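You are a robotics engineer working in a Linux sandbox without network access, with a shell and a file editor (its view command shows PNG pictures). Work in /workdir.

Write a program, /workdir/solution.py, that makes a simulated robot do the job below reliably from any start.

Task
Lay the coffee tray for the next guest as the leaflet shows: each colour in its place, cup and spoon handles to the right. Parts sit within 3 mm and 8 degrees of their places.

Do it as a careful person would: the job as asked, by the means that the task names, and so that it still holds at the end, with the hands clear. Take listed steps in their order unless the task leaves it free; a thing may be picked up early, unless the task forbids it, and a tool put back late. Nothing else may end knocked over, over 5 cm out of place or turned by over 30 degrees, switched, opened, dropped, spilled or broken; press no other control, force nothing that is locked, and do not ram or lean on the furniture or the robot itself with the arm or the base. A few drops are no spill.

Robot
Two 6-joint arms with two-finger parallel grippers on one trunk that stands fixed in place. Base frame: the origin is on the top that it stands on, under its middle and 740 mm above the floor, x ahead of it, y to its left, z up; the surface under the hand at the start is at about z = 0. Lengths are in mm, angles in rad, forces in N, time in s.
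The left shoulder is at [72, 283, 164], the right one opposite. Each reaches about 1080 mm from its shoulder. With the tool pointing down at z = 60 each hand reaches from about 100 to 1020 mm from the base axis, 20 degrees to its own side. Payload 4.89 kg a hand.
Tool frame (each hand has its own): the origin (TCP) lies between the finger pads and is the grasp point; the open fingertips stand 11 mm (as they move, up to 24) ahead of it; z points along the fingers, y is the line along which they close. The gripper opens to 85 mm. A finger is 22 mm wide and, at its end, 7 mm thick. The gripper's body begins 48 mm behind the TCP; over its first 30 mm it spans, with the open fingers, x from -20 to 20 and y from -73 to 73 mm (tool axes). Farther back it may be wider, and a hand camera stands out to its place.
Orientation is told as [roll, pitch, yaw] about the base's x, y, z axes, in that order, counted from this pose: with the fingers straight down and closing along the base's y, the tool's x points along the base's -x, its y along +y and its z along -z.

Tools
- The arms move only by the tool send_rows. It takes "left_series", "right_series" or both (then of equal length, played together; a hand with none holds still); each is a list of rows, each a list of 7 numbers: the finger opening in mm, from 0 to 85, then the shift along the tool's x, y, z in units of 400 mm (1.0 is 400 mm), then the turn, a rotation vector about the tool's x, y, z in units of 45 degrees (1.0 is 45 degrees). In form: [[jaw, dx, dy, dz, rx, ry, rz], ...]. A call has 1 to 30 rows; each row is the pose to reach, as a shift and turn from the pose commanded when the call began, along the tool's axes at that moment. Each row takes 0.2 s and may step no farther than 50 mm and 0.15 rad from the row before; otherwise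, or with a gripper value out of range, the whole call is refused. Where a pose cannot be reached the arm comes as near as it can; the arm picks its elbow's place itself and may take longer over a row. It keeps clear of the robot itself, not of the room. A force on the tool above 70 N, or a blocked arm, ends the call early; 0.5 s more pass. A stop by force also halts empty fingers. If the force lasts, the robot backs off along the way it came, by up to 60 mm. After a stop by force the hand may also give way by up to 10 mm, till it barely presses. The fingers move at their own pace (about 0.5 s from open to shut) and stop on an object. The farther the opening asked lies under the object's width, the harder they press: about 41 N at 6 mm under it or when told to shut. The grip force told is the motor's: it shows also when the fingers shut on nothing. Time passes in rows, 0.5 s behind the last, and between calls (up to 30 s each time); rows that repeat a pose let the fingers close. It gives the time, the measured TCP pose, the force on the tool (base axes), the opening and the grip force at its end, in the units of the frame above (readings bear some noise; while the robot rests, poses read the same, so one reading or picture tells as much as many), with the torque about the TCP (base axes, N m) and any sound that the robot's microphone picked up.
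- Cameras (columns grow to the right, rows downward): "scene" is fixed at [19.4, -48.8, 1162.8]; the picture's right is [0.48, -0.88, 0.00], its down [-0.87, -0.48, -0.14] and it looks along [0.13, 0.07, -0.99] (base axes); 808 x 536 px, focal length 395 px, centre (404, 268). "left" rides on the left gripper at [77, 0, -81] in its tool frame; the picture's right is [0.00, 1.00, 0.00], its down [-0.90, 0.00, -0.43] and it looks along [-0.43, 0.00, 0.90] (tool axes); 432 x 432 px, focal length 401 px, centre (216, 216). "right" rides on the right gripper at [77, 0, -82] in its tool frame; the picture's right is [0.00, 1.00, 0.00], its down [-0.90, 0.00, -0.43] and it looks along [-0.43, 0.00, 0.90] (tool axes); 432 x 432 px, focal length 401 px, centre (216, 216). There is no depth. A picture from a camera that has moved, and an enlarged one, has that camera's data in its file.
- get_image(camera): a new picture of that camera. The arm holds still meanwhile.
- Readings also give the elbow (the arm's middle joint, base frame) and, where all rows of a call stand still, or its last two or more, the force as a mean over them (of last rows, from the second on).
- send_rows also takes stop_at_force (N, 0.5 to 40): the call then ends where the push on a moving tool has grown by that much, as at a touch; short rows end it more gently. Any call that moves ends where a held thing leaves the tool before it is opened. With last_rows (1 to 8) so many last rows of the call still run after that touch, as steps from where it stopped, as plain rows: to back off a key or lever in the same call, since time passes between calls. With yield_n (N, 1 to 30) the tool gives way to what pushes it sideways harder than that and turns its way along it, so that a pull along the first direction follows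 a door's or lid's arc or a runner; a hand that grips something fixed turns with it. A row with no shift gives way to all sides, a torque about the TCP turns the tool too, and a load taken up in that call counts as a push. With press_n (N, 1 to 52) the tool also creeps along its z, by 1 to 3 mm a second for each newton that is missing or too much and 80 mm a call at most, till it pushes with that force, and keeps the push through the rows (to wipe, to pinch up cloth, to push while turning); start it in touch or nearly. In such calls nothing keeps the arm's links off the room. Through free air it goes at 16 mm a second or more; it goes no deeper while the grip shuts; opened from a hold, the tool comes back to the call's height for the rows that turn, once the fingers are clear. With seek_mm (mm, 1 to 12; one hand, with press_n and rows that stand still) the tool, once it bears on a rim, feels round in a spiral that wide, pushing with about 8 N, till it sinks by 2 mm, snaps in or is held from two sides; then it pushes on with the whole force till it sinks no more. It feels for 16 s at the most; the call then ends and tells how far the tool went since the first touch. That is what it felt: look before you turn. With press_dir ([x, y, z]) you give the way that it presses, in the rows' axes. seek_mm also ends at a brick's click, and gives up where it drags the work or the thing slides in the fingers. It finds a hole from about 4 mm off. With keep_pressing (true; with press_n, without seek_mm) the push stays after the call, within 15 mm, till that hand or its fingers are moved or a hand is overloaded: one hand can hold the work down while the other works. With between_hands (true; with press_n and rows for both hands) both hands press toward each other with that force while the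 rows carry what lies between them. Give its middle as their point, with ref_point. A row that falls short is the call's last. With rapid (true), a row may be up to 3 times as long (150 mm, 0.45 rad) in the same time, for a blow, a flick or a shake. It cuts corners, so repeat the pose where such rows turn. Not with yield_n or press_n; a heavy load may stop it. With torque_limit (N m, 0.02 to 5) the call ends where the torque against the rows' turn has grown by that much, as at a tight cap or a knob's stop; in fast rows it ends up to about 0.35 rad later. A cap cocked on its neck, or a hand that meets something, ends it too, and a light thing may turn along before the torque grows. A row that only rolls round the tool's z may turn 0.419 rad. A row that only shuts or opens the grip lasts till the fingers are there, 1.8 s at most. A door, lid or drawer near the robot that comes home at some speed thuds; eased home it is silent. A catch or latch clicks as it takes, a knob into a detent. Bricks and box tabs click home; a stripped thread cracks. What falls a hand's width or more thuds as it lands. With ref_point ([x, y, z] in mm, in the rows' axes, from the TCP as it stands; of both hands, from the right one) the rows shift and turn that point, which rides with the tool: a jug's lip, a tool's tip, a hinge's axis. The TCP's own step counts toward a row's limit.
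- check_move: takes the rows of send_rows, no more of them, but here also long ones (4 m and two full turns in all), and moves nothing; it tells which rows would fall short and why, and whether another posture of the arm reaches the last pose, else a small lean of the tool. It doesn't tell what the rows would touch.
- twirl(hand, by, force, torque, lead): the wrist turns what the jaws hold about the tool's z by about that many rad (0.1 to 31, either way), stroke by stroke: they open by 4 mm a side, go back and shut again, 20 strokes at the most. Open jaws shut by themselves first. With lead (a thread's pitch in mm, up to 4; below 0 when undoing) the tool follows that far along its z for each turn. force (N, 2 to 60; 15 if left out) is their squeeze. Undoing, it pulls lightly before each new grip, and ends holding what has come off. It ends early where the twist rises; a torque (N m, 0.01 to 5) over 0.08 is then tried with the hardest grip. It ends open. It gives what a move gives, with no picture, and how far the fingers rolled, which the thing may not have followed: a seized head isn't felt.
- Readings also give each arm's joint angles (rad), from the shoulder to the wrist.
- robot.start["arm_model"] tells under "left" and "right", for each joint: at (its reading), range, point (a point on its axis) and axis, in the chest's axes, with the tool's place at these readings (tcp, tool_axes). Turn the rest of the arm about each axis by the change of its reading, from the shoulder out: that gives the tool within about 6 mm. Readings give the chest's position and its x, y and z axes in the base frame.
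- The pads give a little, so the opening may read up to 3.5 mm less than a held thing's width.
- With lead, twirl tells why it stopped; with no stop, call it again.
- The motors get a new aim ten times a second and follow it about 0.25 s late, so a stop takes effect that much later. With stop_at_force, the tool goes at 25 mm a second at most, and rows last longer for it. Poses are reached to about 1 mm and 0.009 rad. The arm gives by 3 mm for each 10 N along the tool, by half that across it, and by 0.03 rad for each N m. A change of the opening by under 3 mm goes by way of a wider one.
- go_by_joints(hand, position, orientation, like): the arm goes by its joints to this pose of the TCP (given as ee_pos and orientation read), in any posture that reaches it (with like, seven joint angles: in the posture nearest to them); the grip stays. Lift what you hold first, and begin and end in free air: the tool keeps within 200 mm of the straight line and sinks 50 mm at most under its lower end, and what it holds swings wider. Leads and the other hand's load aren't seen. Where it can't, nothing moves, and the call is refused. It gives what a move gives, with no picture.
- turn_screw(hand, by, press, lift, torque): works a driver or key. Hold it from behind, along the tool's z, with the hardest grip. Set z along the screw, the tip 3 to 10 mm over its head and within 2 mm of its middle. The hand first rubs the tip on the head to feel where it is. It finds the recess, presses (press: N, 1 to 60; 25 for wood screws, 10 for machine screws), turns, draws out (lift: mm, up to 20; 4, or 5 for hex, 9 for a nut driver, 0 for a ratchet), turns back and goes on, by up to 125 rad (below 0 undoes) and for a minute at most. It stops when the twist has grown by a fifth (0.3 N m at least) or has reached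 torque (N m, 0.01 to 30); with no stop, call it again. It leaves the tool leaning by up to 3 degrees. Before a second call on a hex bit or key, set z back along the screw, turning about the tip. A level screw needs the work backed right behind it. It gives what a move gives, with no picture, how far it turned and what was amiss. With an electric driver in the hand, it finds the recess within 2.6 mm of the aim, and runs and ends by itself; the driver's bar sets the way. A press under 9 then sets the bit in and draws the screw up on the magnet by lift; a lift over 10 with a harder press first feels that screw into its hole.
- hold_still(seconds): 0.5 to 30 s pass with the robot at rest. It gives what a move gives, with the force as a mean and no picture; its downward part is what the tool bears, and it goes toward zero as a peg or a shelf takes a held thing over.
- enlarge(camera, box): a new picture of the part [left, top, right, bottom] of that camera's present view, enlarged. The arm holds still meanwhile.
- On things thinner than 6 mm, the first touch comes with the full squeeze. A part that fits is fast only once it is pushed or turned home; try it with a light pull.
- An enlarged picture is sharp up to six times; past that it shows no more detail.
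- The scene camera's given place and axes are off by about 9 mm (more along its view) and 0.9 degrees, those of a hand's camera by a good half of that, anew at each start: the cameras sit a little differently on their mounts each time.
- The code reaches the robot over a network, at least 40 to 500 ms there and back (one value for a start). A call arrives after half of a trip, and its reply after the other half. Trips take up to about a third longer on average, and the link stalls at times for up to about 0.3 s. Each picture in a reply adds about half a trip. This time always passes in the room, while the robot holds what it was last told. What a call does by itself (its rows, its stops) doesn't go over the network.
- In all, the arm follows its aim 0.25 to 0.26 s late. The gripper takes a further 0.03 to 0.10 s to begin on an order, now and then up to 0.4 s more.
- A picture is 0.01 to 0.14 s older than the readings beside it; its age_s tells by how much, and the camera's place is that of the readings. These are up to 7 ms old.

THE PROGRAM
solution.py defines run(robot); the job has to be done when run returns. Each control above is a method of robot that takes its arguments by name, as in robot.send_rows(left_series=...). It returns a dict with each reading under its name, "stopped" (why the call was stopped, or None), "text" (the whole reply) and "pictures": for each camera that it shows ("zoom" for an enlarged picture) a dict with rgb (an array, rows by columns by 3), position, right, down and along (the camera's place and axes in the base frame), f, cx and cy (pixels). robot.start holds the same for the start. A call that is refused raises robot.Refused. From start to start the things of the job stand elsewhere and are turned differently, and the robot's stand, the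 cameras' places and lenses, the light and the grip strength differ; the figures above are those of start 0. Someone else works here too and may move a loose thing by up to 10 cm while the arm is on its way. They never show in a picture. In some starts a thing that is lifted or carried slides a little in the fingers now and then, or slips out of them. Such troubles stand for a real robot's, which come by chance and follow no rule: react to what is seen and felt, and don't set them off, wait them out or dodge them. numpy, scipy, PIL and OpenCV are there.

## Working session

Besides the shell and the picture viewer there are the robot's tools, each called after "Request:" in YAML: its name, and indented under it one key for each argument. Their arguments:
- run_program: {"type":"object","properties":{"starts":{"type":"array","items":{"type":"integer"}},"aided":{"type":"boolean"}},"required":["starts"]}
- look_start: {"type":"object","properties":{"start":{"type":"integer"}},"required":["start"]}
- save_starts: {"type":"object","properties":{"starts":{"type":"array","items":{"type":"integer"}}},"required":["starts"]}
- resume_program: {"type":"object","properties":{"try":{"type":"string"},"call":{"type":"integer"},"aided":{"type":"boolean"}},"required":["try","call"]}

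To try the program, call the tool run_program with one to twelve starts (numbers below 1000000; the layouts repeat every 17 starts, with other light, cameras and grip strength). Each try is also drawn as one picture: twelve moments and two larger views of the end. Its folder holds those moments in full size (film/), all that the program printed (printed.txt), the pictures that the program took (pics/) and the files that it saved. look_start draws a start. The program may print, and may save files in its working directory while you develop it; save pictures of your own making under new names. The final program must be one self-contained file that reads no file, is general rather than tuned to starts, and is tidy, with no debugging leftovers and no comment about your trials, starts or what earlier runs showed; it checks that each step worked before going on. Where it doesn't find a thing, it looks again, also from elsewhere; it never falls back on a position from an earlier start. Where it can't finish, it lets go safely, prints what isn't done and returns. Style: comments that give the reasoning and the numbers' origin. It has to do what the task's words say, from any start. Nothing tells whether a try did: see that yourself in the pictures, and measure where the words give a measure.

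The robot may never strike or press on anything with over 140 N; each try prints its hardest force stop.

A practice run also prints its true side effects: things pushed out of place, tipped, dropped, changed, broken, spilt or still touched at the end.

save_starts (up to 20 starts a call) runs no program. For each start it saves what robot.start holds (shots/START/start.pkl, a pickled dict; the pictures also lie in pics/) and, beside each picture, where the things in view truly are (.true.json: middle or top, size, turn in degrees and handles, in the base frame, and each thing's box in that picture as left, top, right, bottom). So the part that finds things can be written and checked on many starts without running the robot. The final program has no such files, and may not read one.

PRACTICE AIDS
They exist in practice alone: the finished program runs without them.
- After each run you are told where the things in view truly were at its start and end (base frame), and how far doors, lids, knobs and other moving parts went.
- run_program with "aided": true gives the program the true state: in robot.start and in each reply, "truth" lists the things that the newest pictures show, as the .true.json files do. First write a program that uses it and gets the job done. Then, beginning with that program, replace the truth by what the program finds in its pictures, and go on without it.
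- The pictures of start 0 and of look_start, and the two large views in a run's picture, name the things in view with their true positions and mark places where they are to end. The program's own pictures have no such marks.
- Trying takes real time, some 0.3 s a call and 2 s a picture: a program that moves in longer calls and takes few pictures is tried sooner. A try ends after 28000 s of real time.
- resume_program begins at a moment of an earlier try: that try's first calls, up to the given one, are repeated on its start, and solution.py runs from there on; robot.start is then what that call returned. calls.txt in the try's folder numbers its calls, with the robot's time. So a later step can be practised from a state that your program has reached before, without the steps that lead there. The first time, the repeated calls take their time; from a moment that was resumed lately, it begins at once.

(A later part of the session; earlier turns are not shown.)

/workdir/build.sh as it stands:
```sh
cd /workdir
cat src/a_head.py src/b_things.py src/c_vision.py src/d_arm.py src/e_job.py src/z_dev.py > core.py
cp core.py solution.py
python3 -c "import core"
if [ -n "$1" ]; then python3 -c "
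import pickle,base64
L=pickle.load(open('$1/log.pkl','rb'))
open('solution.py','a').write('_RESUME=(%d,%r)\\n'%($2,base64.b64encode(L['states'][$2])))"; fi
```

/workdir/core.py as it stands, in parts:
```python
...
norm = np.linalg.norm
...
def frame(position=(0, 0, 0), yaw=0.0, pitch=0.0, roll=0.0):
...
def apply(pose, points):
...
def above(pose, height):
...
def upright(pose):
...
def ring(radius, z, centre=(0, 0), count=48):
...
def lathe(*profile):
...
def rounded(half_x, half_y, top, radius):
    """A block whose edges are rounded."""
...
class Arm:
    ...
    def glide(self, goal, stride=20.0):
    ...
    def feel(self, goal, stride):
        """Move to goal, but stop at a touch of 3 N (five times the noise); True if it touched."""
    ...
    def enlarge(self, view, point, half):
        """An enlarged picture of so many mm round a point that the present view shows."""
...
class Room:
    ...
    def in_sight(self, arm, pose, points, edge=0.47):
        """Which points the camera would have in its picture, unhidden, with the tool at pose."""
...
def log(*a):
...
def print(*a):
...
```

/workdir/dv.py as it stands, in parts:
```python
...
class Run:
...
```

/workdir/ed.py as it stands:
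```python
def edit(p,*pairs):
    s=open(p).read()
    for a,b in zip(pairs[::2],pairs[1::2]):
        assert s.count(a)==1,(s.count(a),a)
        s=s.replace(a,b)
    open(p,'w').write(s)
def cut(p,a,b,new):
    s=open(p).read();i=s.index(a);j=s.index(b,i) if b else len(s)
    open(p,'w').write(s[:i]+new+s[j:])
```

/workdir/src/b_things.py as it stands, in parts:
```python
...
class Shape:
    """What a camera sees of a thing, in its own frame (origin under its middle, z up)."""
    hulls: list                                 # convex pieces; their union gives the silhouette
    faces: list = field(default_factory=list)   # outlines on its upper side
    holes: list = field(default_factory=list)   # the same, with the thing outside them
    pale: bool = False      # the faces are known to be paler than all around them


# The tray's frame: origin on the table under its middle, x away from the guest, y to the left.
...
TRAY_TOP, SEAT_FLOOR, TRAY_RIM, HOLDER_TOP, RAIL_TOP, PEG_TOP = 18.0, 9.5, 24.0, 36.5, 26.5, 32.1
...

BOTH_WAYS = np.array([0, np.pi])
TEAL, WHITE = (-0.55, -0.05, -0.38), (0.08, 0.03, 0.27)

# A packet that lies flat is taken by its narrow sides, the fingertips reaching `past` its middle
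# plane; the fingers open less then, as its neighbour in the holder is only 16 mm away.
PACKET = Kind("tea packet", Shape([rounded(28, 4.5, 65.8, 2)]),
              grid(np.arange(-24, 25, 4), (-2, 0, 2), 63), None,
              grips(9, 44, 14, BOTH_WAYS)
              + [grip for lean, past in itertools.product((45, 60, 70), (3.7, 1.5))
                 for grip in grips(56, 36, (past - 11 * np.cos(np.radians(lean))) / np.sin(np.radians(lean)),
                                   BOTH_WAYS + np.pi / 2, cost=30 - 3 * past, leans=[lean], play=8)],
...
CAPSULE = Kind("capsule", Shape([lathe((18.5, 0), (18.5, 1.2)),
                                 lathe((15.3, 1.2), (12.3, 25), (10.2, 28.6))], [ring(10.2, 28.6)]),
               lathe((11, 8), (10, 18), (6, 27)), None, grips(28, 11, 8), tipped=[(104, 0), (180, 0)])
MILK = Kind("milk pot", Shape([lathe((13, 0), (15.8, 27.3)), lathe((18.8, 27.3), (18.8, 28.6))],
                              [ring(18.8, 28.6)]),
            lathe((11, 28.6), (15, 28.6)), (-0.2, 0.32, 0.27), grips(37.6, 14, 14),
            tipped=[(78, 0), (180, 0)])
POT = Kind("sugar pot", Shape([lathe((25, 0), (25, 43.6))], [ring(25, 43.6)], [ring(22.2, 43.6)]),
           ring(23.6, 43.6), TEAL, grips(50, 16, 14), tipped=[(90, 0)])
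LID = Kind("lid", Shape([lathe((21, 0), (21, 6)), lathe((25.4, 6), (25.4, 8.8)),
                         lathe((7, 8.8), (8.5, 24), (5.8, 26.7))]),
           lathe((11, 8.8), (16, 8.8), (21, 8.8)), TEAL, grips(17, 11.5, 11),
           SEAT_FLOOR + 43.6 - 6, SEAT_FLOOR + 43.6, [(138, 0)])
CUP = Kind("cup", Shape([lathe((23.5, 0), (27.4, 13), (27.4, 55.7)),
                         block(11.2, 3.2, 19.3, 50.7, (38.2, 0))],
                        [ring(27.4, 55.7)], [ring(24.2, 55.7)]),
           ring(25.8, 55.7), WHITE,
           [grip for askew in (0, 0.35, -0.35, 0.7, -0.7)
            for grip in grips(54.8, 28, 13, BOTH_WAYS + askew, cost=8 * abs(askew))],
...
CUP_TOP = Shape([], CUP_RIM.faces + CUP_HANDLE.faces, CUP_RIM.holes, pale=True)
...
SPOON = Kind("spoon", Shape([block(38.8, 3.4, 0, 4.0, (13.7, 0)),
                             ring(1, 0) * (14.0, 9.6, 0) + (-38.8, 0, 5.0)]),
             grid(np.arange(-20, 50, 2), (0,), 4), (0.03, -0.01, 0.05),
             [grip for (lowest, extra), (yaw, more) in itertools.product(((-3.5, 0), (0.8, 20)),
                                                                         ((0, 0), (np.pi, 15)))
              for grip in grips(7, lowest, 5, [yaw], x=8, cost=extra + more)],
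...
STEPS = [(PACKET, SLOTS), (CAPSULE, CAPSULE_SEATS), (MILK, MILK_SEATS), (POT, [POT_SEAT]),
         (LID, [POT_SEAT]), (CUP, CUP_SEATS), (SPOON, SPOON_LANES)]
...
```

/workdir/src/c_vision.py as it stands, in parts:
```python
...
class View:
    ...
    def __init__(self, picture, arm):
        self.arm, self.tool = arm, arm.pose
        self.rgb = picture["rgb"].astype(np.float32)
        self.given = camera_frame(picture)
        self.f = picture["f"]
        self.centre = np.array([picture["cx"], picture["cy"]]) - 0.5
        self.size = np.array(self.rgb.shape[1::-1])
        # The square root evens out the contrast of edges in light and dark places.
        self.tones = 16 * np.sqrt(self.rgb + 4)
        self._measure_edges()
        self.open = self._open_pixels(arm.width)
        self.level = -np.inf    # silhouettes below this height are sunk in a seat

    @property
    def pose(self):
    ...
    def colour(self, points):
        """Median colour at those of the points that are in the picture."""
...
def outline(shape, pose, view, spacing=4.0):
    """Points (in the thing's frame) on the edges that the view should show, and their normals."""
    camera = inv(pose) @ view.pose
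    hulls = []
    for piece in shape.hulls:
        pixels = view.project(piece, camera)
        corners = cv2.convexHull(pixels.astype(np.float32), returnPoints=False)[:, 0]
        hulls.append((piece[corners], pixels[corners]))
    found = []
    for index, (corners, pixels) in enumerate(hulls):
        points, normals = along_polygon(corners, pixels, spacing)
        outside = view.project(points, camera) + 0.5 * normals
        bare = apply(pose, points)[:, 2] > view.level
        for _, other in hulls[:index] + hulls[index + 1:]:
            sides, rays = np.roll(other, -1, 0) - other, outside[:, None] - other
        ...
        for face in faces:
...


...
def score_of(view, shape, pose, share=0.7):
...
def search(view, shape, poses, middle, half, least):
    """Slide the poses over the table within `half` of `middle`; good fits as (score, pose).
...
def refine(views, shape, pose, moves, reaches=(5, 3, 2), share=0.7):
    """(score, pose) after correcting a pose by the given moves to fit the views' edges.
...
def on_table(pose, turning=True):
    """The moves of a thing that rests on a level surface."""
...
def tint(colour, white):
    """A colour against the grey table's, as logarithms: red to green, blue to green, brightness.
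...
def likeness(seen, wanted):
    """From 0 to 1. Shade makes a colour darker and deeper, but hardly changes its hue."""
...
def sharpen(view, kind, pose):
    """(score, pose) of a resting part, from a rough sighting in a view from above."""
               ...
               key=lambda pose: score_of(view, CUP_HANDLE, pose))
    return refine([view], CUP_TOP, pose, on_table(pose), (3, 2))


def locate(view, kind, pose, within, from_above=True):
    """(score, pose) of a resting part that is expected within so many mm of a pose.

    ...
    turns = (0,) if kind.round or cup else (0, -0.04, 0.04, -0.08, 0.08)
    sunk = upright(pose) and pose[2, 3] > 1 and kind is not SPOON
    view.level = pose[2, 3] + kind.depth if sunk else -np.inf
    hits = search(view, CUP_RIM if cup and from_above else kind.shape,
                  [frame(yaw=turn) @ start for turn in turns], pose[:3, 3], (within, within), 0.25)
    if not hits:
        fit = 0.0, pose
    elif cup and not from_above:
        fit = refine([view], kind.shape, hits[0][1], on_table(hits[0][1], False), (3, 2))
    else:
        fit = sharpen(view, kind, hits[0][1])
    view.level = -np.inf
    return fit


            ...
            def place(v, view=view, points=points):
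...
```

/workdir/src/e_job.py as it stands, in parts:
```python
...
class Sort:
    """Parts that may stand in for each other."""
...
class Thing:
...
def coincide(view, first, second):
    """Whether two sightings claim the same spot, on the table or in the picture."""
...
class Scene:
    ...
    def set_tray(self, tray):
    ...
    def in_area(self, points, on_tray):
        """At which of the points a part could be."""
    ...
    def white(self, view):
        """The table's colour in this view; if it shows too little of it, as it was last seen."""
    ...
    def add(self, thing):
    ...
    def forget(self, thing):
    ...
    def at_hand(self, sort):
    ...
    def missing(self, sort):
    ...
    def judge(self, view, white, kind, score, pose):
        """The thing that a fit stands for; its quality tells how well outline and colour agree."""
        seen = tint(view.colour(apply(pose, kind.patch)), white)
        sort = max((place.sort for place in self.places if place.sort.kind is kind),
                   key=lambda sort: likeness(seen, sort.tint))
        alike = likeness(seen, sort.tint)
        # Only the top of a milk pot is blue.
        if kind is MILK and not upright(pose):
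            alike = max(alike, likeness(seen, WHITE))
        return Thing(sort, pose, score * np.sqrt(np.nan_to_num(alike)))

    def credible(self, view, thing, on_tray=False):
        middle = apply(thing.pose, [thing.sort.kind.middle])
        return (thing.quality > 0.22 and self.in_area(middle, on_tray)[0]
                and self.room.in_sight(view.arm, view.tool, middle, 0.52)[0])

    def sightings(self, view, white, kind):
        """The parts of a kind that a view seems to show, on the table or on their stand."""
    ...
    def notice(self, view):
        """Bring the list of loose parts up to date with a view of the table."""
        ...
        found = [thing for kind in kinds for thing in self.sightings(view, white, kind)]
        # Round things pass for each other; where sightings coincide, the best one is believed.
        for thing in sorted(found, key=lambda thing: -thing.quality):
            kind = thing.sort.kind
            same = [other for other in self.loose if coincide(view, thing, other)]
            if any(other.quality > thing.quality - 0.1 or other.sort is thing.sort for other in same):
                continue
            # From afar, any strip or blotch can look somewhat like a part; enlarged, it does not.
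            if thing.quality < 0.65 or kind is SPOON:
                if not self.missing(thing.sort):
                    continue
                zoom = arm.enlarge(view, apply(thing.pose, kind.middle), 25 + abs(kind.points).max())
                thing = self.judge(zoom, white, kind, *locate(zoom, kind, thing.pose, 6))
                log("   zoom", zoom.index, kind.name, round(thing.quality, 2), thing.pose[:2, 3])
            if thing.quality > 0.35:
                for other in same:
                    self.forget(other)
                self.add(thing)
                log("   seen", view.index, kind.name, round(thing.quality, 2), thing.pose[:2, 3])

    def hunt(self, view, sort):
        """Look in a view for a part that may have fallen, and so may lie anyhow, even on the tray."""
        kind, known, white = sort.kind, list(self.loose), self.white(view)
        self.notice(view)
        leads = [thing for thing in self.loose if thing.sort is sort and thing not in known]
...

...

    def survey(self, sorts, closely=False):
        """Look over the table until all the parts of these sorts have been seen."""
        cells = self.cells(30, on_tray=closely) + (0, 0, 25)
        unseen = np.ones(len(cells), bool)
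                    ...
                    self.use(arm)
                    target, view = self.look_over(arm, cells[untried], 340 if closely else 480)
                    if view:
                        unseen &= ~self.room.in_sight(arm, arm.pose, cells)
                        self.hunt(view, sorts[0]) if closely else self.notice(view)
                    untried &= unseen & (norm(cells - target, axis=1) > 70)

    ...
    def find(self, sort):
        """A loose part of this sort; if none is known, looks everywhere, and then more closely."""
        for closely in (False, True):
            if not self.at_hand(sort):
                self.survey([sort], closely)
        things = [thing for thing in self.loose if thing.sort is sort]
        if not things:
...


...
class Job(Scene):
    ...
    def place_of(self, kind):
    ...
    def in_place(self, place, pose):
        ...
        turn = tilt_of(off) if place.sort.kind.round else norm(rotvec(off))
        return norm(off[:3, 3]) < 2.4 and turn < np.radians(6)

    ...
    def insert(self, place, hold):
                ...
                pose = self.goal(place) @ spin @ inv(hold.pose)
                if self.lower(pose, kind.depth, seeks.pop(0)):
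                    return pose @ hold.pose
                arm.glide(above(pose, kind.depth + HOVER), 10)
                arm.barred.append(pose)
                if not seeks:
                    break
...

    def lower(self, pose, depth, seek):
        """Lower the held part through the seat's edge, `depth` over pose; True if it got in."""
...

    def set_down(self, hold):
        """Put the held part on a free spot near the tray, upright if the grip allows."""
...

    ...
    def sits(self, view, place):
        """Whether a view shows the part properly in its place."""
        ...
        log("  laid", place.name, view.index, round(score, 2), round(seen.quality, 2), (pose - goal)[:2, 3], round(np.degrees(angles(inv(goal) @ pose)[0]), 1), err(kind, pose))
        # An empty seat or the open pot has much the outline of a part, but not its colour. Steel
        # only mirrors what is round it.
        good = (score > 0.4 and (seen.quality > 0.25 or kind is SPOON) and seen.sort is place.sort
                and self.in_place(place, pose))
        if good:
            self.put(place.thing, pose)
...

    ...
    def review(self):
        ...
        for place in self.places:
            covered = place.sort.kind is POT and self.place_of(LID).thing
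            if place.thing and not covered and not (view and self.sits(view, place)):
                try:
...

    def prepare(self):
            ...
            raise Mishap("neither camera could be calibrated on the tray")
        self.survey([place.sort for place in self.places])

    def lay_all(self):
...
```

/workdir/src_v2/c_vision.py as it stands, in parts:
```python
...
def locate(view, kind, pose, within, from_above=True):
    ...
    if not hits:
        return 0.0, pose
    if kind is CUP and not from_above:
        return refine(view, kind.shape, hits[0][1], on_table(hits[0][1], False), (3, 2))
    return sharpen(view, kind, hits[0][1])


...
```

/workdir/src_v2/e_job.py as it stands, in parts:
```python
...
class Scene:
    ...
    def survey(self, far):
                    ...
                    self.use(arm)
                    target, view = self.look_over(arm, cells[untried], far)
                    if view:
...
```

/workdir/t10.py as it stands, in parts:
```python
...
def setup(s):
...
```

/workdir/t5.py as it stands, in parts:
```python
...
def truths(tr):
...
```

View /workdir/v/m.png

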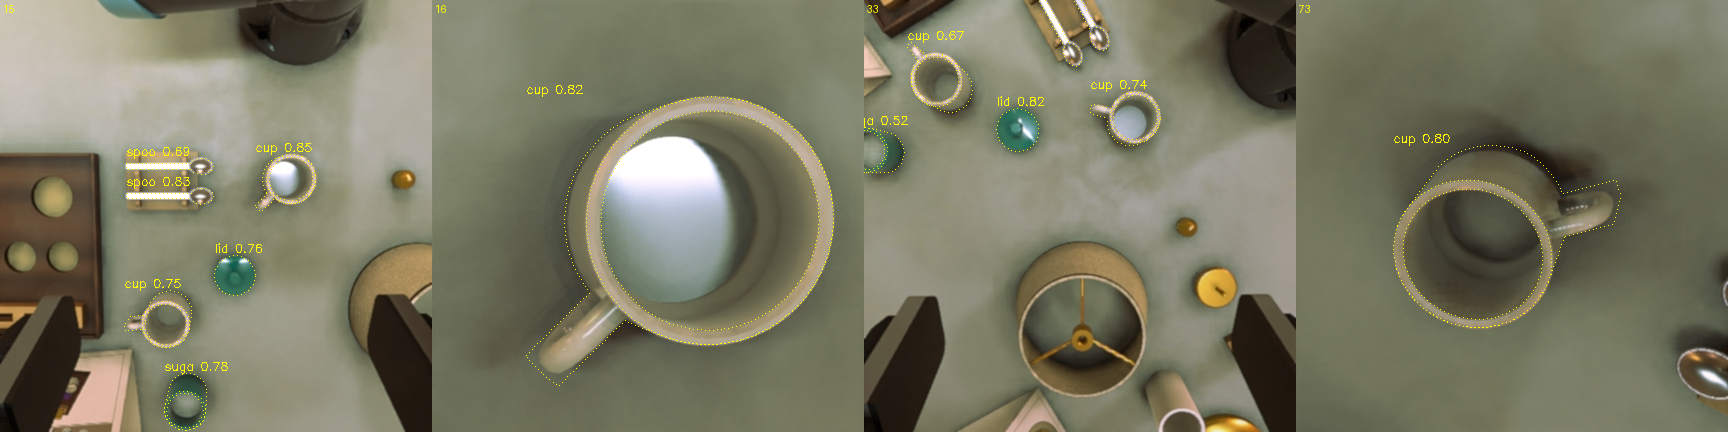

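```bash
cd /workdir && cat > e1.py <<'EOF'
from ed import edit, cut
edit('src/c_vision.py','''    return refine([view], CUP_TOP, pose, on_table(pose), (3, 2))
''','''    score, pose = refine([view], CUP_TOP, pose, on_table(pose), (3, 2))
    return max(score, score_of(view, CUP.shape, pose)), pose
''')
edit('src/e_job.py',
'''            if any(other.quality > thing.quality - 0.1 or other.sort is thing.sort for other in same):
                continue
''','''            if any(other.sort is thing.sort or other.quality > max(0.65, thing.quality - 0.1) for other in same):
                continue
''',
'''            if thing.quality > 0.35:
                for other in same:''','''            if thing.quality > max([0.35] + [other.quality for other in same]):
                for other in same:''',
'''    def survey(self, sorts, closely=False):
        """Look over the table until all the parts of these sorts have been seen."""
        cells = self.cells(30, on_tray=closely) + (0, 0, 25)''','''    def survey(self, sorts, far, fallen=False):
        """Look over the table from so far until all the parts of these sorts have been seen."""
        cells = self.cells(30, on_tray=fallen) + (0, 0, 25)''',
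'cells[untried], 340 if closely else 480)','cells[untried], far)',
'''                        self.hunt(view, sorts[0]) if closely else self.notice(view)
''','''                        if fallen:
                            self.hunt(view, sorts[0])
                        else:
                            self.notice(view)
''',
'''        for closely in (False, True):
            if not self.at_hand(sort):
                self.survey([sort], closely)
''','''        for far, fallen in ((430, False), (340, True)):
            if not self.at_hand(sort):
                self.survey([sort], far, fallen)
''',
'''        self.survey([place.sort for place in self.places])
''','''        # A part that has not been seen is also an obstacle that the arms do not know of.
        for far in (480, 380):
            self.survey([place.sort for place in self.places], far)
''')
EOF
python3 e1.py; sh build.sh; cat > t32.py <<'EOF'
from ck import *
def ratio(t):
    g=t[2]-(t[0]+t[1])/3;return np.exp([g+t[0],g,g+t[1]])
def jobfor(d,old=False):
    r=Run('runs/'+d);_,job=setup(int(d.split('start')[-1])%17);job.set_tray(list(r.tray.values())[0])
    for t in list(job.loose): job.forget(t)
    L=open('runs/'+d+'/dev.txt').read().split('\n');pan={PACKET:[],CAPSULE:[]}
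    for l in L[:20]:
        for k in pan:
            if l[7:].startswith(k.name+' ['):
                t=np.array(l.split('[')[1].strip(']').split(),float);pan[k].append(tint(ratio(t),1) if old else t)
    for p in job.places: p.sort=Sort(p.sort.kind,pan[p.sort.kind].pop(0)) if p.sort.kind in pan else (setattr(p.sort,'tint',p.sort.kind.tint) or p.sort)
    job.arms=list(r.arms.values());return r,job
if __name__=='__main__':
  core.log=lambda *a:0
  for d in sys.argv[1:]:
    r,job=jobfor(d,d<'017');out=[]
    for i in [i for i in r.idx('look_over')][:7]:
        V=r.V(i);job.room.arms=[V.arm];w=job.white(V);T=truths(r.views[i]['truth'])
        F=[t for k,_ in STEPS for t in job.sightings(V,w,k)];o=[]
        for k,p in T:
            if not(job.room.in_sight(V.arm,V.tool,apply(p,k.points)).all() and job.in_area(p[None,:3,3],False)[0]): continue
            m=[t for t in F if t.sort.kind is k and norm(t.pose[:2,3]-p[:2,3])<8]
            if not m or m[0].quality<.4 or norm(m[0].pose[:2,3]-p[:2,3])>3.5:
                p[2,3]=k.waiting;s,q=locate(V,k,p,3)
                o.append('%s %s(true %.2f q%.2f)'%(k.name,'q%.2f d%.0f'%(m[0].quality,norm(m[0].pose[:2,3]-p[:2,3])) if m else 'MISSED',s,job.judge(V,w,k,s,q).quality))
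        for t in F:
            if t.quality>.45 and not any(k is t.sort.kind and norm(t.pose[:2,3]-p[:2,3])<8 for k,p in T):
                n=min(T,key=lambda x:norm(t.pose[:2,3]-x[1][:2,3]),default=None)
                o.append('false %s %.2f%s'%(t.sort.kind.name,t.quality,' on '+n[0].name if n and norm(t.pose[:2,3]-n[1][:2,3])<40 else ''))
        if o: out.append('%d: '%i+', '.join(o))
    print(d,' | '.join(out),flush=True)
EOF
(python3 t32.py 013_start0 014_start3 016_start2 > a.out 2>&1 & python3 t32.py 014_start5 016_start4 014_start2 > b.out 2>&1; wait; cat a.out b.out)
```

```text
013_start0 15: false sugar pot 0.74 on lid | 25: false sugar pot 0.62 on lid | 30: false tea packet 0.45 on tea packet
014_start3 15: false sugar pot 0.65 on lid, false lid 0.70 on sugar pot, false lid 0.53 on sugar pot | 21: false milk pot 0.53 on cup, false sugar pot 0.63 on lid | 22: false sugar pot 0.58 on lid
016_start2 15: false milk pot 0.49 on cup, false sugar pot 0.71 on lid | 20: spoon MISSED(true 0.37 q0.19), spoon MISSED(true 0.58 q0.36), false sugar pot 0.68 on lid | 23: false sugar pot 0.68 on lid | 25: tea packet q0.26 d4(true 0.95 q0.84), false tea packet 0.51 on tea packet
014_start5 15: false sugar pot 0.65 on lid | 19: spoon MISSED(true 0.60 q0.17), spoon MISSED(true 0.52 q0.16) | 22: tea packet q0.35 d1(true 0.85 q0.57), false tea packet 0.54 on tea packet | 29: false tea packet 0.48 on tea packet
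016_start4 15: spoon q0.33 d1(true 0.66 q0.33), spoon q0.35 d1(true 0.68 q0.34), false milk pot 0.62 on cup, false sugar pot 0.53 on lid | 20: false milk pot 0.50 on cup | 22: tea packet q0.70 d6(true 0.91 q0.83)
014_start2 15: false milk pot 0.46 on cup, false sugar pot 0.72 on lid | 21: spoon q0.30 d1(true 0.62 q0.34), spoon MISSED(true 0.61 q0.29), false sugar pot 0.66 on lid | 26: false sugar pot 0.67 on lid | 28: false tea packet 0.47 on tea packet | 32: false milk pot 0.46 on capsule
```

```bash
cd /workdir && cat > e1.py <<'EOF'
from ed import edit, cut
edit('src/b_things.py',
'''    pale: bool = False      # the faces are known to be paler than all around them
''','''    pale: bool = False      # the faces are known to be paler than all around them
    sunk: dict = field(default_factory=dict)    # standing at one height, it is hidden up to another
''',
'Shape([rounded(28, 4.5, 65.8, 2)])','Shape([rounded(28, 4.5, 65.8, 2)], sunk={5: 20, 19: HOLDER_TOP})',
'lathe((15.3, 1.2), (12.3, 25), (10.2, 28.6))], [ring(10.2, 28.6)]),','lathe((15.3, 1.2), (12.3, 25), (10.2, 28.6))],\n                                [ring(10.2, 28.6)], sunk=IN_RECESS),',
'[ring(18.8, 28.6)]),','[ring(18.8, 28.6)], sunk=IN_RECESS),',
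'[ring(25, 43.6)], [ring(22.2, 43.6)]),','[ring(25, 43.6)], [ring(22.2, 43.6)],\n                              sunk=IN_RECESS),',
'[ring(27.4, 55.7)], [ring(24.2, 55.7)]),','[ring(27.4, 55.7)], [ring(24.2, 55.7)], sunk=IN_RECESS),',
'lathe((7, 8.8), (8.5, 24), (5.8, 26.7))]),','lathe((7, 8.8), (8.5, 24), (5.8, 26.7))], sunk={47.1: 53.1}),',
'SEAT_FLOOR + 43.6 - 6, SEAT_FLOOR + 43.6, [(138, 0)])','47.1, 53.1, [(138, 0)])',
'BOTH_WAYS = np.array([0, np.pi])\n','BOTH_WAYS = np.array([0, np.pi])\nIN_RECESS = {SEAT_FLOOR: TRAY_TOP}\n')
edit('src/c_vision.py',
'''        self.level = -np.inf    # silhouettes below this height are sunk in a seat
''','',
'bare = apply(pose, points)[:, 2] > view.level','bare = apply(pose, points)[:, 2] > shape.sunk.get(round(pose[2, 3], 1), -np.inf)',
'''    sunk = upright(pose) and pose[2, 3] > 1 and kind is not SPOON
    view.level = pose[2, 3] + kind.depth if sunk else -np.inf
''','',
'''        fit = 0.0, pose
    elif cup and not from_above:
        fit = refine([view], kind.shape, hits[0][1], on_table(hits[0][1], False), (3, 2))
    else:
        fit = sharpen(view, kind, hits[0][1])
    view.level = -np.inf
    return fit
''','''        return 0.0, pose
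    if cup and not from_above:
        return refine([view], kind.shape, hits[0][1], on_table(hits[0][1], False), (3, 2))
    return sharpen(view, kind, hits[0][1])
''')
cut('src/e_job.py','        # Round things pass for each other;','    def hunt(','''        for thing in sorted(found, key=lambda thing: -thing.quality):
            kind = thing.sort.kind
            rivals = [other for other in self.loose if coincide(view, thing, other)]
            if any(other.sort is thing.sort for other in rivals):
                continue
            # From afar, round things pass for each other, and any strip or blotch can look
            # somewhat like a part; enlarged, they do not.
            others = []
            if rivals or thing.quality < 0.65 or kind is SPOON:
                if not self.missing(thing.sort):
                    continue
                zoom = arm.enlarge(view, apply(thing.pose, kind.middle), 25 + abs(kind.points).max())
                thing, *others = [self.judge(zoom, white, each.sort.kind, *locate(zoom, each.sort.kind, each.pose, 6))
                                  for each in [thing] + rivals]
                log("   zoom", zoom.index, kind.name, round(thing.quality, 2), thing.pose[:2, 3], [(o.sort.kind.name, round(float(o.quality), 2)) for o in others])
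            if thing.quality > max([0.4] + [other.quality for other in others]):
                for other in rivals:
                    self.forget(other)
                self.add(thing)
                log("   seen", view.index, kind.name, round(thing.quality, 2), thing.pose[:2, 3])

''')
cut('src/e_job.py','        seen = tint(view.colour(apply(pose, kind.patch)), white)','    def credible','''        seen = tint(view.colour(apply(pose, kind.patch)), white)
        if kind is SPOON:       # steel is as bright or as dark as what it mirrors
            seen *= (0.7, 0.7, 0.4)
        sort = max((place.sort for place in self.places if place.sort.kind is kind),
                   key=lambda sort: likeness(seen, sort.tint))
        alike = likeness(seen, sort.tint)
        if kind is MILK and not upright(pose):      # only its top is blue
            alike = max(alike, likeness(seen, WHITE))
        if kind is POT and upright(pose):           # unlike its lid, it is white in the middle
            alike *= 1 - likeness(tint(view.colour(apply(pose, ring(12, 43.6))), white), TEAL)
        return Thing(sort, pose, score * np.sqrt(np.nan_to_num(alike)))

''')
edit('src/e_job.py','''            covered = place.sort.kind is POT and self.place_of(LID).thing
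            if place.thing and not covered and not (view and self.sits(view, place)):''','''            # The lid hides the pot, and stands for both.
            if place.thing and place.sort.kind is not POT and not (view and self.sits(view, place)):''',
'''        # An empty seat or the open pot has much the outline of a part, but not its colour. Steel
        # only mirrors what is round it.
        good = (score > 0.4 and (seen.quality > 0.25 or kind is SPOON) and seen.sort is place.sort
                and self.in_place(place, pose))
''','''        # An empty seat or the open pot has much the outline of a part, but not its colour.
        good = score > 0.4 and seen.quality > 0.25 and seen.sort is place.sort and self.in_place(place, pose)
''')
EOF
python3 e1.py; sh build.sh;  (python3 t32.py 013_start0 014_start3 016_start2 > a.out 2>&1 & python3 t32.py 014_start5 016_start4 014_start2 > b.out 2>&1; wait; cat a.out b.out)
cat > t33.py <<'EOF'
from t32 import *
import re
core.log=lambda *a:0
for d in sys.argv[1:]:
    r,job=jobfor(d,d<'017');tr,fa,laid=[],[],[]
    for l in open('runs/'+d+'/dev.txt'):
        m=re.search(r'zoom (\d+) spoon .*?\[([^\]]*)\]',l)
        if m:
            i=int(m[1]);j=max(x for x in r.idx('look_from') if x<i);V0=r.V(j);job.room.arms=[V0.arm];w=job.white(V0);V=r.V(i)
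            p=frame((*map(float,m[2].split()),13),-np.pi/2);q=job.judge(V,w,SPOON,*locate(V,SPOON,p,6)).quality
            (tr if any(k is SPOON and norm(t[:2,3]-p[:2,3])<6 for k,t in truths(r.views[j]['truth'])) else fa).append(round(float(q),2))
    print(d,'true',tr,'false',sorted(fa)[::-1])
EOF
python3 t33.py 013_start0 014_start2 014_start3 014_start4 014_start5 016_start2 016_start4
```

```text
013_start0 30: false tea packet 0.60 on tea packet
014_start3 15: false lid 0.70 on sugar pot, false lid 0.53 on sugar pot | 21: false milk pot 0.53 on cup
016_start2 15: false milk pot 0.49 on cup | 20: spoon q0.29 d0(true 0.37 q0.29), spoon MISSED(true 0.58 q0.49) | 25: false tea packet 0.51 on tea packet
014_start5 19: spoon q0.31 d1(true 0.60 q0.35), spoon MISSED(true 0.52 q0.33) | 22: false tea packet 0.46 on tea packet | 29: false tea packet 0.63 on tea packet
016_start4 15: false milk pot 0.62 on cup | 20: false milk pot 0.50 on cup
014_start2 15: false milk pot 0.46 on cup | 21: spoon q0.32 d1(true 0.61 q0.47) | 32: false tea packet 0.47 on tea packet, false milk pot 0.46 on capsule
013_start0 true [0.77, 0.81] false []
014_start2 true [0.72, 0.51] false [0.51, 0.25, 0.18]
014_start3 true [0.72, 0.67] false []
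014_start4 true [0.72] false [0.42]
014_start5 true [0.75] false [0.54, 0.25, 0.24, 0.24, 0.23, 0.15]
016_start2 true [0.66, 0.82] false [0.29, 0.28, 0.27, 0.27, 0.26, 0.26, 0.25, 0.21, 0.21, 0.17, 0.17, 0.12]
016_start4 true [0.72, 0.77] false []
```

```bash
cd /workdir && cat > t34.py <<'EOF'
from t5 import *
import builtins;print=builtins.print
for d in sys.argv[1:]:
    r=Run('runs/'+d);C=[c for c in r.calls if c[1]=='send_rows']
    for j,(n,k,kw,res) in enumerate(C):
        if 'left_series' in kw and abs(kw['left_series'][0][0]-21)<.1 and C[j-1][2].get('left_series',[[9]])[0][0]==0:
            print(d,n,' | '.join('%s%s F%s'%('*' if c[3]['stopped'] else '',np.array(c[3]['left_ee_pos']),np.array(c[3]['left_wrist_force'])[2]) for c in C[j-3:j+1]),len(C[j-1][2]['left_series']),(C[j-1][3]['stopped'] or '')[:20])
EOF
python3 t34.py 013_start0 014_start3 014_start2 014_start4 014_start5 016_start2 016_start4; python3 - <<'EOF'
from t5 import *
import builtins;print=builtins.print
# how the reading changes over calls that only open or shut the fingers or repeat the pose
r=Run('runs/016_start4');C=[c for c in r.calls if c[1]=='send_rows'];out=[]
for a,b in zip(C,C[1:]):
    for n in('left','right'):
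        s=b[2].get(n+'_series')
        if s and np.abs(np.array(s)[:,1:]).max()<1e-6 and 'press_n' not in b[2]: out.append(np.array(b[3][n+'_ee_pos'])-a[3][n+'_ee_pos'])
print(np.array(out).T)
EOF
```

```text
013_start0 452 [252.7 -39.8  67. ] F-0.4 | [254.3 -40.4  61.8] F-0.7 | *[252.9 -39.   52.6] F-0.1 | [252.8 -38.9  52.6] F-0.2 8 stopped in row 8 (le
013_start0 504 [243.4 343.2  47.3] F0.4 | *[244.2 344.   43.3] F0.0 | *[241.6 343.8  43. ] F2.0 | [241.6 343.8  43. ] F-0.4 3 stopped in row 3 (le
013_start0 518 [254.2 -37.3  63.5] F0.7 | [253.4 -36.7  58. ] F-0.7 | *[253.1 -37.2  48.2] F0.7 | [253.1 -37.2  48.2] F-0.1 8 stopped in row 8 (le
014_start3 312 [303.1 -79.9  60.5] F0.2 | [304.8 -79.6  56.1] F-0.3 | *[304.  -80.7  49.8] F0.7 | [304.1 -80.7  49.7] F-0.5 8 stopped in row 6 (le
014_start3 329 [270.5 -76.5  60.6] F-0.4 | [270.6 -76.4  56. ] F-1.1 | *[271.4 -76.5  46.9] F0.5 | [271.3 -76.4  46.8] F-0.7 8 stopped in row 7 (le
014_start2 407 [303.  -76.9  56.8] F0.1 | *[302.8 -76.5  51.8] F0.6 | *[304.7 -74.8  46.9] F0.2 | [304.8 -74.8  46.8] F0.0 3 stopped in row 3 (le
014_start4 352 [ 304.4 -125.1   60.3] F-0.6 | [ 304.  -126.3   54.8] F-1.0 | *[ 304.6 -126.5   45.7] F0.2 | [ 304.5 -126.6   45.7] F0.1 8 stopped in row 8 (le
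014_start5 320 [302.5 -80.6  61.3] F-0.2 | [304.5 -82.2  56.3] F-0.3 | *[304.2 -81.9  47.8] F0.5 | [304.1 -81.9  47.7] F0.2 8 stopped in row 8 (le
016_start2 510 [302.7 -79.7  61.1] F-0.9 | [303.2 -79.1  56.6] F0.1 | *[303.1 -79.7  49.5] F0.3 | [303.1 -79.7  49.5] F0.4 8 stopped in row 8 (le
016_start2 530 [270.7 -76.1  56.9] F0.6 | *[269.5 -76.2  52.1] F-0.2 | *[271.1 -74.2  47.3] F1.4 | [271.1 -74.2  47.3] F0.9 3 stopped in row 3 (le
016_start4 376 [ 302.8 -125.1   61.3] F0.5 | [ 302.5 -125.    55.7] F-0.7 | *[ 303.7 -126.8   47.2] F2.1 | [ 303.8 -126.8   47.2] F0.3 8 stopped in row 8 (le
016_start4 395 [ 271.2 -126.6   59.4] F0.0 | [ 270.6 -125.4   54.9] F-0.3 | *[ 270.2 -123.8   46.8] F0.6 | [ 270.1 -123.9   46.8] F0.1 8 stopped in row 7 (le
[[ 0.   0.   0.5  0.  -0.1  0.  -0.2  0.   0.  -0.8  0.   0.  -0.1  0.   0.  -0.5  0.   1.1 -0.1  0.   0.   0.  -0.2  0.   0.2  0.1  0.1  0.1  0.  -0.1]
 [ 0.   0.  -0.2  0.   0.   0.   0.   0.   0.2 -0.3 -0.1  0.   0.   0.   0.   0.7  0.   0.4  0.1  0.  -0.1  0.   0.   0.  -0.1  0.   0.   0.  -0.1 -0.1]
 [-0.2  0.   0.4  0.  -0.2 -0.1  0.2  0.   0.1 -0.1 -0.1  0.   0.1 -0.1  0.1 -0.1  0.3  0.3  0.6  0.   0.1 -0.1  0.3  0.   0.3  0.1 -0.1  0.   0.   0. ]]
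```

```bash
cd /workdir && cat > e1.py <<'EOF'
from ed import edit, cut
edit('src/e_job.py',
'''                if self.lower(pose, kind.depth, seeks.pop(0)):
                    return pose @ hold.pose
''','''                if self.lower(pose, kind.depth, seeks.pop(0)):
                    if kind is SPOON:
                        self.touch_up(pose)
                    return pose @ hold.pose
''',
'''    def set_down(self, hold):''','''    def touch_up(self, pose):
        """Nothing centres a spoon in its lane, so it is set down anew until the arm hits the spot."""
        arm = self.arm
        for _ in range(4):
            if norm((arm.pose - pose)[:2, 3]) < 1:
                return
            arm.glide(above(pose, arm.pose[2, 3] - pose[2, 3] + 2.5))
            arm.feel(above(pose, -3), 1.5)
            log("  again", (arm.pose - pose)[:3, 3])

    def set_down(self, hold):''',
'norm(off[:3, 3]) < 2.4','norm(off[:3, 3]) < 2.2')
EOF
python3 e1.py; sh build.sh
```

```text
(no output)
```

Request:
run_program:
  starts: [1,6,7,8,9]
  aided: true

```text
start 1: the program ran to its end; ended at 704 s after 402 calls; force stops 0; side effects: none; picture: runs/017_start1/film.png
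truly, at the start (base frame, mm): tea packet middle [328.0, -340.0, 38.0], turned -90.0 degrees; tea packet middle [373.0, -340.0, 38.0], turned -90.0 degrees; tea packet middle [283.0, -340.0, 38.0], turned -90.0 degrees; coffee capsule middle [347.0, -257.0, 15.0], turned -38.0 degrees; coffee capsule middle [465.0, -417.0, 15.0], turned 7.0 degrees; coffee capsule middle [219.0, -371.0, 15.0], turned -98.0 degrees; milk pot middle [209.0, -257.0, 14.0], turned -86.0 degrees; sugar pot middle [279.0, 373.0, 22.0], turned 167.0 degrees; sugar pot lid middle [12.0, 144.0, 14.0], turned 40.0 degrees; espresso cup middle [343.0, 260.0, 28.0], turned 77.0 degrees; espresso cup middle [473.0, 261.0, 28.0], turned -30.0 degrees; leaflet middle [573.0, -24.0, 133.0], turned -88.0 degrees; coffee tray middle [306.0, -10.0, 19.0], turned -90.0 degrees
truly, at the end (base frame, mm): tea packet middle [389.0, 116.0, 52.0], turned -90.0 degrees; tea packet middle [389.0, 43.0, 52.0], turned -90.0 degrees; tea packet middle [389.0, -29.0, 52.0], turned -90.0 degrees; coffee capsule middle [320.0, 127.0, 24.0], turned -8.0 degrees; coffee capsule middle [319.0, 75.0, 24.0], turned 67.0 degrees; coffee capsule middle [318.0, 23.0, 24.0], turned -110.0 degrees; coffee capsule middle [318.0, -28.0, 24.0], turned 127.0 degrees; milk pot middle [304.0, -153.0, 23.0], turned -86.0 degrees; milk pot middle [304.0, -96.0, 23.0], turned 138.0 degrees; sugar pot middle [372.0, -138.0, 31.0], turned 106.0 degrees; sugar pot lid middle [373.0, -139.0, 60.0], turned 86.0 degrees; espresso cup middle [245.0, 107.0, 37.0], turned -90.0 degrees; espresso cup middle [245.0, 12.0, 37.0], turned -91.0 degrees; espresso spoon middle [220.0, -119.0, 28.0], turned -90.0 degrees; espresso spoon middle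 [254.0, -118.0, 28.0], turned -91.0 degrees; light bulb middle [228.0, 725.0, 36.0], turned -90.0 degrees
not done: []
real 904 cpu 74 views 85

start 6: the program ran to its end; ended at 617 s after 390 calls; force stops 0; side effects: none; picture: runs/017_start6/film.png
truly, at the start (base frame, mm): tea packet middle [328.0, -290.0, 38.0], turned -90.0 degrees; tea packet middle [373.0, -290.0, 38.0], turned -90.0 degrees; tea packet middle [283.0, -290.0, 38.0], turned -90.0 degrees; coffee capsule middle [309.0, -429.0, 15.0], turned 147.0 degrees; coffee capsule middle [213.0, -231.0, 15.0], turned -139.0 degrees; coffee capsule middle [134.0, 31.0, 15.0], turned -110.0 degrees; coffee capsule middle [385.0, -200.0, 15.0], turned -34.0 degrees; milk pot middle [-8.0, -160.0, 14.0], turned 101.0 degrees; milk pot middle [581.0, -216.0, 14.0], turned -65.0 degrees; sugar pot middle [428.0, 286.0, 22.0], turned -110.0 degrees; sugar pot lid middle [556.0, 364.0, 14.0], turned -155.0 degrees; espresso cup middle [321.0, 330.0, 28.0], turned 26.0 degrees; espresso cup middle [358.0, 452.0, 28.0], turned -105.0 degrees; espresso spoon middle [207.0, 313.0, 15.0], turned -90.0 degrees; espresso spoon middle [243.0, 313.0, 15.0], turned -90.0 degrees; leaflet middle [580.0, 46.0, 133.0], turned -90.0 degrees
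truly, at the end (base frame, mm): tea packet middle [387.0, 168.0, 52.0], turned -90.0 degrees; tea packet middle [389.0, 95.0, 52.0], turned -90.0 degrees; tea packet middle [387.0, 24.0, 52.0], turned -90.0 degrees; coffee capsule middle [319.0, 179.0, 24.0], turned -153.0 degrees; coffee capsule middle [318.0, 128.0, 24.0], turned -94.0 degrees; coffee capsule middle [318.0, 76.0, 24.0], turned -126.0 degrees; coffee capsule middle [318.0, 23.0, 24.0], turned -3.0 degrees; milk pot middle [304.0, -45.0, 23.0], turned 41.0 degrees; milk pot middle [303.0, -101.0, 23.0], turned -50.0 degrees; sugar pot middle [372.0, -85.0, 31.0], turned -155.0 degrees; sugar pot lid middle [372.0, -85.0, 60.0], turned 145.0 degrees; espresso cup middle [244.0, 159.0, 37.0], turned -90.0 degrees; espresso cup middle [244.0, 64.0, 37.0], turned -90.0 degrees; espresso spoon middle [254.0, -66.0, 28.0], turned -90.0 degrees; espresso spoon middle [222.0, -67.0, 28.0], turned -90.0 degrees
not done: []
real 778 cpu 74 views 77

start 7: the program ran to its end; ended at 774 s after 435 calls; force stops 0; side effects: none; picture: runs/017_start7/film.png
truly, at the start (base frame, mm): tea packet middle [378.0, -290.0, 38.0], turned -90.0 degrees; tea packet middle [423.0, -290.0, 38.0], turned -90.0 degrees; tea packet middle [333.0, -290.0, 38.0], turned -90.0 degrees; coffee capsule middle [179.0, -119.0, 15.0], turned 27.0 degrees; coffee capsule middle [92.0, -162.0, 15.0], turned -157.0 degrees; coffee capsule middle [444.0, -199.0, 15.0], turned -79.0 degrees; coffee capsule middle [522.0, -304.0, 15.0], turned 85.0 degrees; milk pot middle [103.0, -250.0, 14.0], turned -39.0 degrees; milk pot middle [435.0, -394.0, 14.0], turned -68.0 degrees; sugar pot middle [185.0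, 200.0, 22.0], turned 5.0 degrees; sugar pot lid middle [238.0, 427.0, 14.0], turned -6.0 degrees; espresso cup middle [399.0, 322.0, 28.0], turned 57.0 degrees; espresso cup middle [525.0, 454.0, 28.0], turned -160.0 degrees; espresso spoon middle [257.0, 313.0, 15.0], turned -90.0 degrees; espresso spoon middle [293.0, 313.0, 15.0], turned -90.0 degrees; leaflet middle [610.0, 113.0, 133.0], turned -92.0 degrees
truly, at the end (base frame, mm): tea packet middle [438.0, 168.0, 52.0], turned -90.0 degrees; coffee capsule middle [369.0, 179.0, 24.0], turned 11.0 degrees; coffee capsule middle [369.0, 128.0, 24.0], turned 173.0 degrees; coffee capsule middle [369.0, 76.0, 24.0], turned -46.0 degrees; coffee capsule middle [368.0, 24.0, 24.0], turned 134.0 degrees; milk pot middle [352.0, -101.0, 23.0], turned -84.0 degrees; milk pot middle [353.0, -44.0, 23.0], turned -23.0 degrees; sugar pot middle [422.0, -85.0, 31.0], turned 8.0 degrees; sugar pot lid middle [421.0, -85.0, 60.0], turned -67.0 degrees; espresso cup middle [294.0, 64.0, 37.0], turned -90.0 degrees; espresso cup middle [293.0, 159.0, 37.0], turned -90.0 degrees; espresso spoon middle [304.0, -66.0, 28.0], turned -90.0 degrees; espresso spoon middle [271.0, -67.0, 28.0], turned -90.0 degrees; light bulb middle [278.0, 775.0, 36.0], turned -90.0 degrees
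not done: []
real 1198 cpu 346 views 89

start 8: the program ran to its end; ended at 674 s after 411 calls; force stops 0; side effects: none; picture: runs/017_start8/film.png
truly, at the start (base frame, mm): tea packet middle [378.0, -240.0, 38.0], turned -90.0 degrees; tea packet middle [423.0, -240.0, 38.0], turned -90.0 degrees; tea packet middle [333.0, -240.0, 38.0], turned -90.0 degrees; coffee capsule middle [264.0, -243.0, 15.0], turned -34.0 degrees; coffee capsule middle [81.0, -223.0, 15.0], turned 38.0 degrees; coffee capsule middle [519.0, -211.0, 15.0], turned 68.0 degrees; coffee capsule middle [238.0, -360.0, 15.0], turned -116.0 degrees; milk pot middle [239.0, -171.0, 14.0], turned -148.0 degrees; milk pot middle [166.0, -78.0, 14.0], turned 22.0 degrees; sugar pot middle [475.0, 355.0, 22.0], turned -70.0 degrees; sugar pot lid middle [295.0, 489.0, 14.0], turned 172.0 degrees; espresso cup middle [379.0, 404.0, 28.0], turned 97.0 degrees; espresso cup middle [533.0, 490.0, 28.0], turned 1.0 degrees; espresso spoon middle [257.0, 363.0, 15.0], turned -90.0 degrees; espresso spoon middle [293.0, 363.0, 15.0], turned -90.0 degrees; leaflet middle [629.0, 52.0, 133.0], turned -90.0 degrees
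truly, at the end (base frame, mm): tea packet middle [438.0, 216.0, 52.0], turned -90.0 degrees; tea packet middle [438.0, 145.0, 52.0], turned -90.0 degrees; tea packet middle [438.0, 73.0, 52.0], turned -90.0 degrees; coffee capsule middle [368.0, 230.0, 24.0], turned -19.0 degrees; coffee capsule middle [368.0, 177.0, 24.0], turned 37.0 degrees; coffee capsule middle [367.0, 125.0, 24.0], turned 97.0 degrees; coffee capsule middle [367.0, 74.0, 24.0], turned -75.0 degrees; milk pot middle [353.0, 5.0, 23.0], turned -164.0 degrees; milk pot middle [353.0, -51.0, 23.0], turned -9.0 degrees; sugar pot middle [421.0, -34.0, 31.0], turned -100.0 degrees; sugar pot lid middle [421.0, -34.0, 60.0], turned 112.0 degrees; espresso cup middle [294.0, 114.0, 37.0], turned -91.0 degrees; espresso cup middle [294.0, 209.0, 37.0], turned -90.0 degrees; espresso spoon middle [304.0, -17.0, 28.0], turned -90.0 degrees; espresso spoon middle [271.0, -16.0, 28.0], turned -90.0 degrees
not done: []
real 851 cpu 83 views 89

start 9: the program ran to its end; ended at 2100 s after 901 calls; force stops 0; side effects: none; picture: runs/017_start9/film.png
truly, at the start (base frame, mm): tea packet middle [328.0, -840.0, 38.0], turned -90.0 degrees; tea packet middle [373.0, -840.0, 38.0], turned -90.0 degrees; tea packet middle [283.0, -840.0, 38.0], turned -90.0 degrees; coffee capsule middle [245.0, -1016.0, 15.0], turned 65.0 degrees; coffee capsule middle [322.0, -955.0, 15.0], turned -126.0 degrees; coffee capsule middle [463.0, -925.0, 15.0], turned 43.0 degrees; coffee capsule middle [466.0, -815.0, 15.0], turned -25.0 degrees; milk pot middle [59.0, -609.0, 14.0], turned 112.0 degrees; milk pot middle [59.0, -849.0, 14.0], turned 112.0 degrees; sugar pot middle [69.0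, -228.0, 22.0], turned 51.0 degrees; sugar pot lid middle [565.0, -170.0, 14.0], turned 20.0 degrees; espresso cup middle [330.0, -265.0, 28.0], turned -88.0 degrees; espresso cup middle [272.0, -117.0, 28.0], turned -100.0 degrees; lamp shade middle [388.0, 75.0, 54.0], turned -90.0 degrees; shade finial middle [223.0, 50.0, 14.0], turned -90.0 degrees; opal tube middle [348.0, 225.0, 45.0], turned -90.0 degrees
truly, at the end (base frame, mm): tea packet middle [389.0, -382.0, 52.0], turned -90.0 degrees; tea packet middle [387.0, -454.0, 52.0], turned -90.0 degrees; tea packet middle [389.0, -526.0, 52.0], turned -90.0 degrees; coffee capsule middle [318.0, -371.0, 24.0], turned 155.0 degrees; coffee capsule middle [317.0, -422.0, 24.0], turned -111.0 degrees; coffee capsule middle [319.0, -474.0, 24.0], turned 42.0 degrees; coffee capsule middle [318.0, -525.0, 24.0], turned -25.0 degrees; milk pot middle [304.0, -651.0, 23.0], turned 83.0 degrees; milk pot middle [304.0, -595.0, 23.0], turned 171.0 degrees; sugar pot middle [372.0, -634.0, 31.0], turned -69.0 degrees; sugar pot lid middle [372.0, -635.0, 60.0], turned -40.0 degrees; espresso cup middle [450.0, -234.0, 28.0], turned 88.0 degrees; espresso cup middle [244.0, -391.0, 37.0], turned -89.0 degrees; espresso spoon middle [255.0, -617.0, 28.0], turned -90.0 degrees; leaflet middle [537.0, -519.0, 133.0], turned -89.0 degrees; coffee tray middle [306.0, -510.0, 19.0], turned -90.0 degrees
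1187, in look_from
    if self.room.travel(arm, pose):
       ~~~~~~~~~~~~~~~~^^^^^^^^^^^
  File "solution.py", line 1101, in travel
    rows = self.route(arm, goal, onward)
  File "solution.py", line 1083, in route
    if arm.reaches(rows + list(onward)):
       ~~~~~~~~~~~^^^^^^^^^^^^^^^^^^^^^
  File "solution.py", line 912, in reaches
    reply = self.robot.check_move(**self.series([poses[index] for index in picks]))
  File "solution.py", line 1934, in g
    if s.n > _MAX: raise SystemError("too many calls")
                   ^^^^^^^^^^^^^^^^^^^^^^^^^^^^^^^^^^^
SystemError: too many calls

real 3218 cpu 1393 views 238
```

```bash
cd /workdir; python3 sm.py 45 runs/017_start*
```

```text
##### runs/017_start1 setup 130.3 end 704.4 seeks 6 refused 0
tea3| 241.8 TRAY MOVED [-0.19 -2.13] -0.46
cap1| 270.8 call 151 send_rows STOPPED stopped in row 3 (right hand): it sank and bears again, or is held from two sides; the commanded
cap4| 372.0 held 51 0.78 [-3.08 -0.47 2.82] [-0. -0.5 -0. ] 27.3 T [-1.5 -1.6 2.8] yaw tilt 0
cap4| 382.6 call 211 send_rows STOPPED stopped in row 3 (right hand): it sank and bears again, or is held from two sides; the commanded
sugt| 491.1 call 271 send_rows STOPPED stopped in row 3 (left hand): it sank and bears again, or is held from two sides; the commanded 
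cup2| 585.2 held 69 0.4 [-0.11 0.5 -2.53] [ 0. 0. -0.] 52.6 T [-1.1 -0.5 -3.1] yaw -0.6 tilt 2
spo1| 630.8 call 348 send_rows STOPPED stopped in row 3 (left hand): it sank and bears again, or is held from two sides; the commanded 
spo2| 666.2 call 370 send_rows STOPPED stopped in row 3 (left hand): it sank and bears again, or is held from two sides; the commanded 
##### runs/017_start6 setup 124.4 end 617.4 seeks 2 refused 0
cap1| 240.8 call 146 send_rows STOPPED stopped in row 3 (right hand): it sank and bears again, or is held from two sides; the commanded
cap2| 273.5 call 166 send_rows STOPPED stopped in row 3 (right hand): it sank and bears again, or is held from two sides; the commanded
##### runs/017_start7 setup 121.6 end 774.3 seeks 1 refused 0
cap4| 310.6 held 48 0.7 [-0.39 -0.28 2.77] [0. 0. 0.] 27.2 T [-0.5 0.4 1.4] yaw tilt 0
sugt| 422.3 call 265 send_rows STOPPED stopped in row 3 (left hand): it sank and bears again, or is held from two sides; the commanded 
cup1| 470.1 MISHAP! stopped in row 1 (left hand): the held thing left the tool
cup1| 474.9 seen 63 cup 0.86 [534.13 457.63]
cup1| 474.9 lead 63 0.86 [524.06 453.09 27.85] 0
cup1| 510.9 examined 64 65 0.75 [534.08 457.76 0. ] [-161. -0. 0.] T [-1. 0.8 0.1] yaw 0.1 tilt 0
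cup2| 584.5 MISHAP! stopped in row 5 (left hand): the held thing left the tool
cup2| 589.4 seen 70 cup 0.79 [394.75 312.57]
cup2| 589.4 lead 70 0.79 [399.72 322.43 27.85] 0
cup2| 625.4 examined 71 72 0.68 [394.68 312.62 0. ] [58. -0. 0.] T [ 0.3 -0.5 0.1] yaw 0.4 tilt 0
##### runs/017_start8 setup 149.9 end 674.1 seeks 2 refused 0
cap4| 337.3 close 52 0.0 0.0 [ 238.17 -360.67 0. ] [0. 0.] -90.0 T [96.8 17.7 0.7] yaw tilt 0
cap4| 337.3 MISHAP! it is not where it was seen
cap4| 342.7 seen 53 capsule 0.93 [ 334.88 -344.21]
cap4| 373.5 call 223 send_rows STOPPED stopped in row 3 (right hand): it sank and bears again, or is held from two sides; the commanded
sugt| 478.0 call 283 send_rows STOPPED stopped in row 3 (left hand): it sank and bears again, or is held from two sides; the commanded 
spo2| 632.7 held 79 0.88 [ 0.82 0.25 -2.61] [-0. -0. 0.] 8.1 T [-0.7 0.9 -2. ] yaw -0.0 tilt 0/workdir/sm.py:13: SyntaxWarning: invalid escape sequence '\['
  if 'SAYS' in l and not re.search("SAYS \['the |it sank and bears",l): keep=True
Traceback (most recent call last):
  File "/workdir/sm.py", line 29, in <module>
    print('#####',d,'setup',first,'end',L[-1].split()[0],'seeks',sum(' seek ' in l for l in L),'refused',chk)
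                                        ~~~~~~~~~~~~~^^^
IndexError: list index out of range
```

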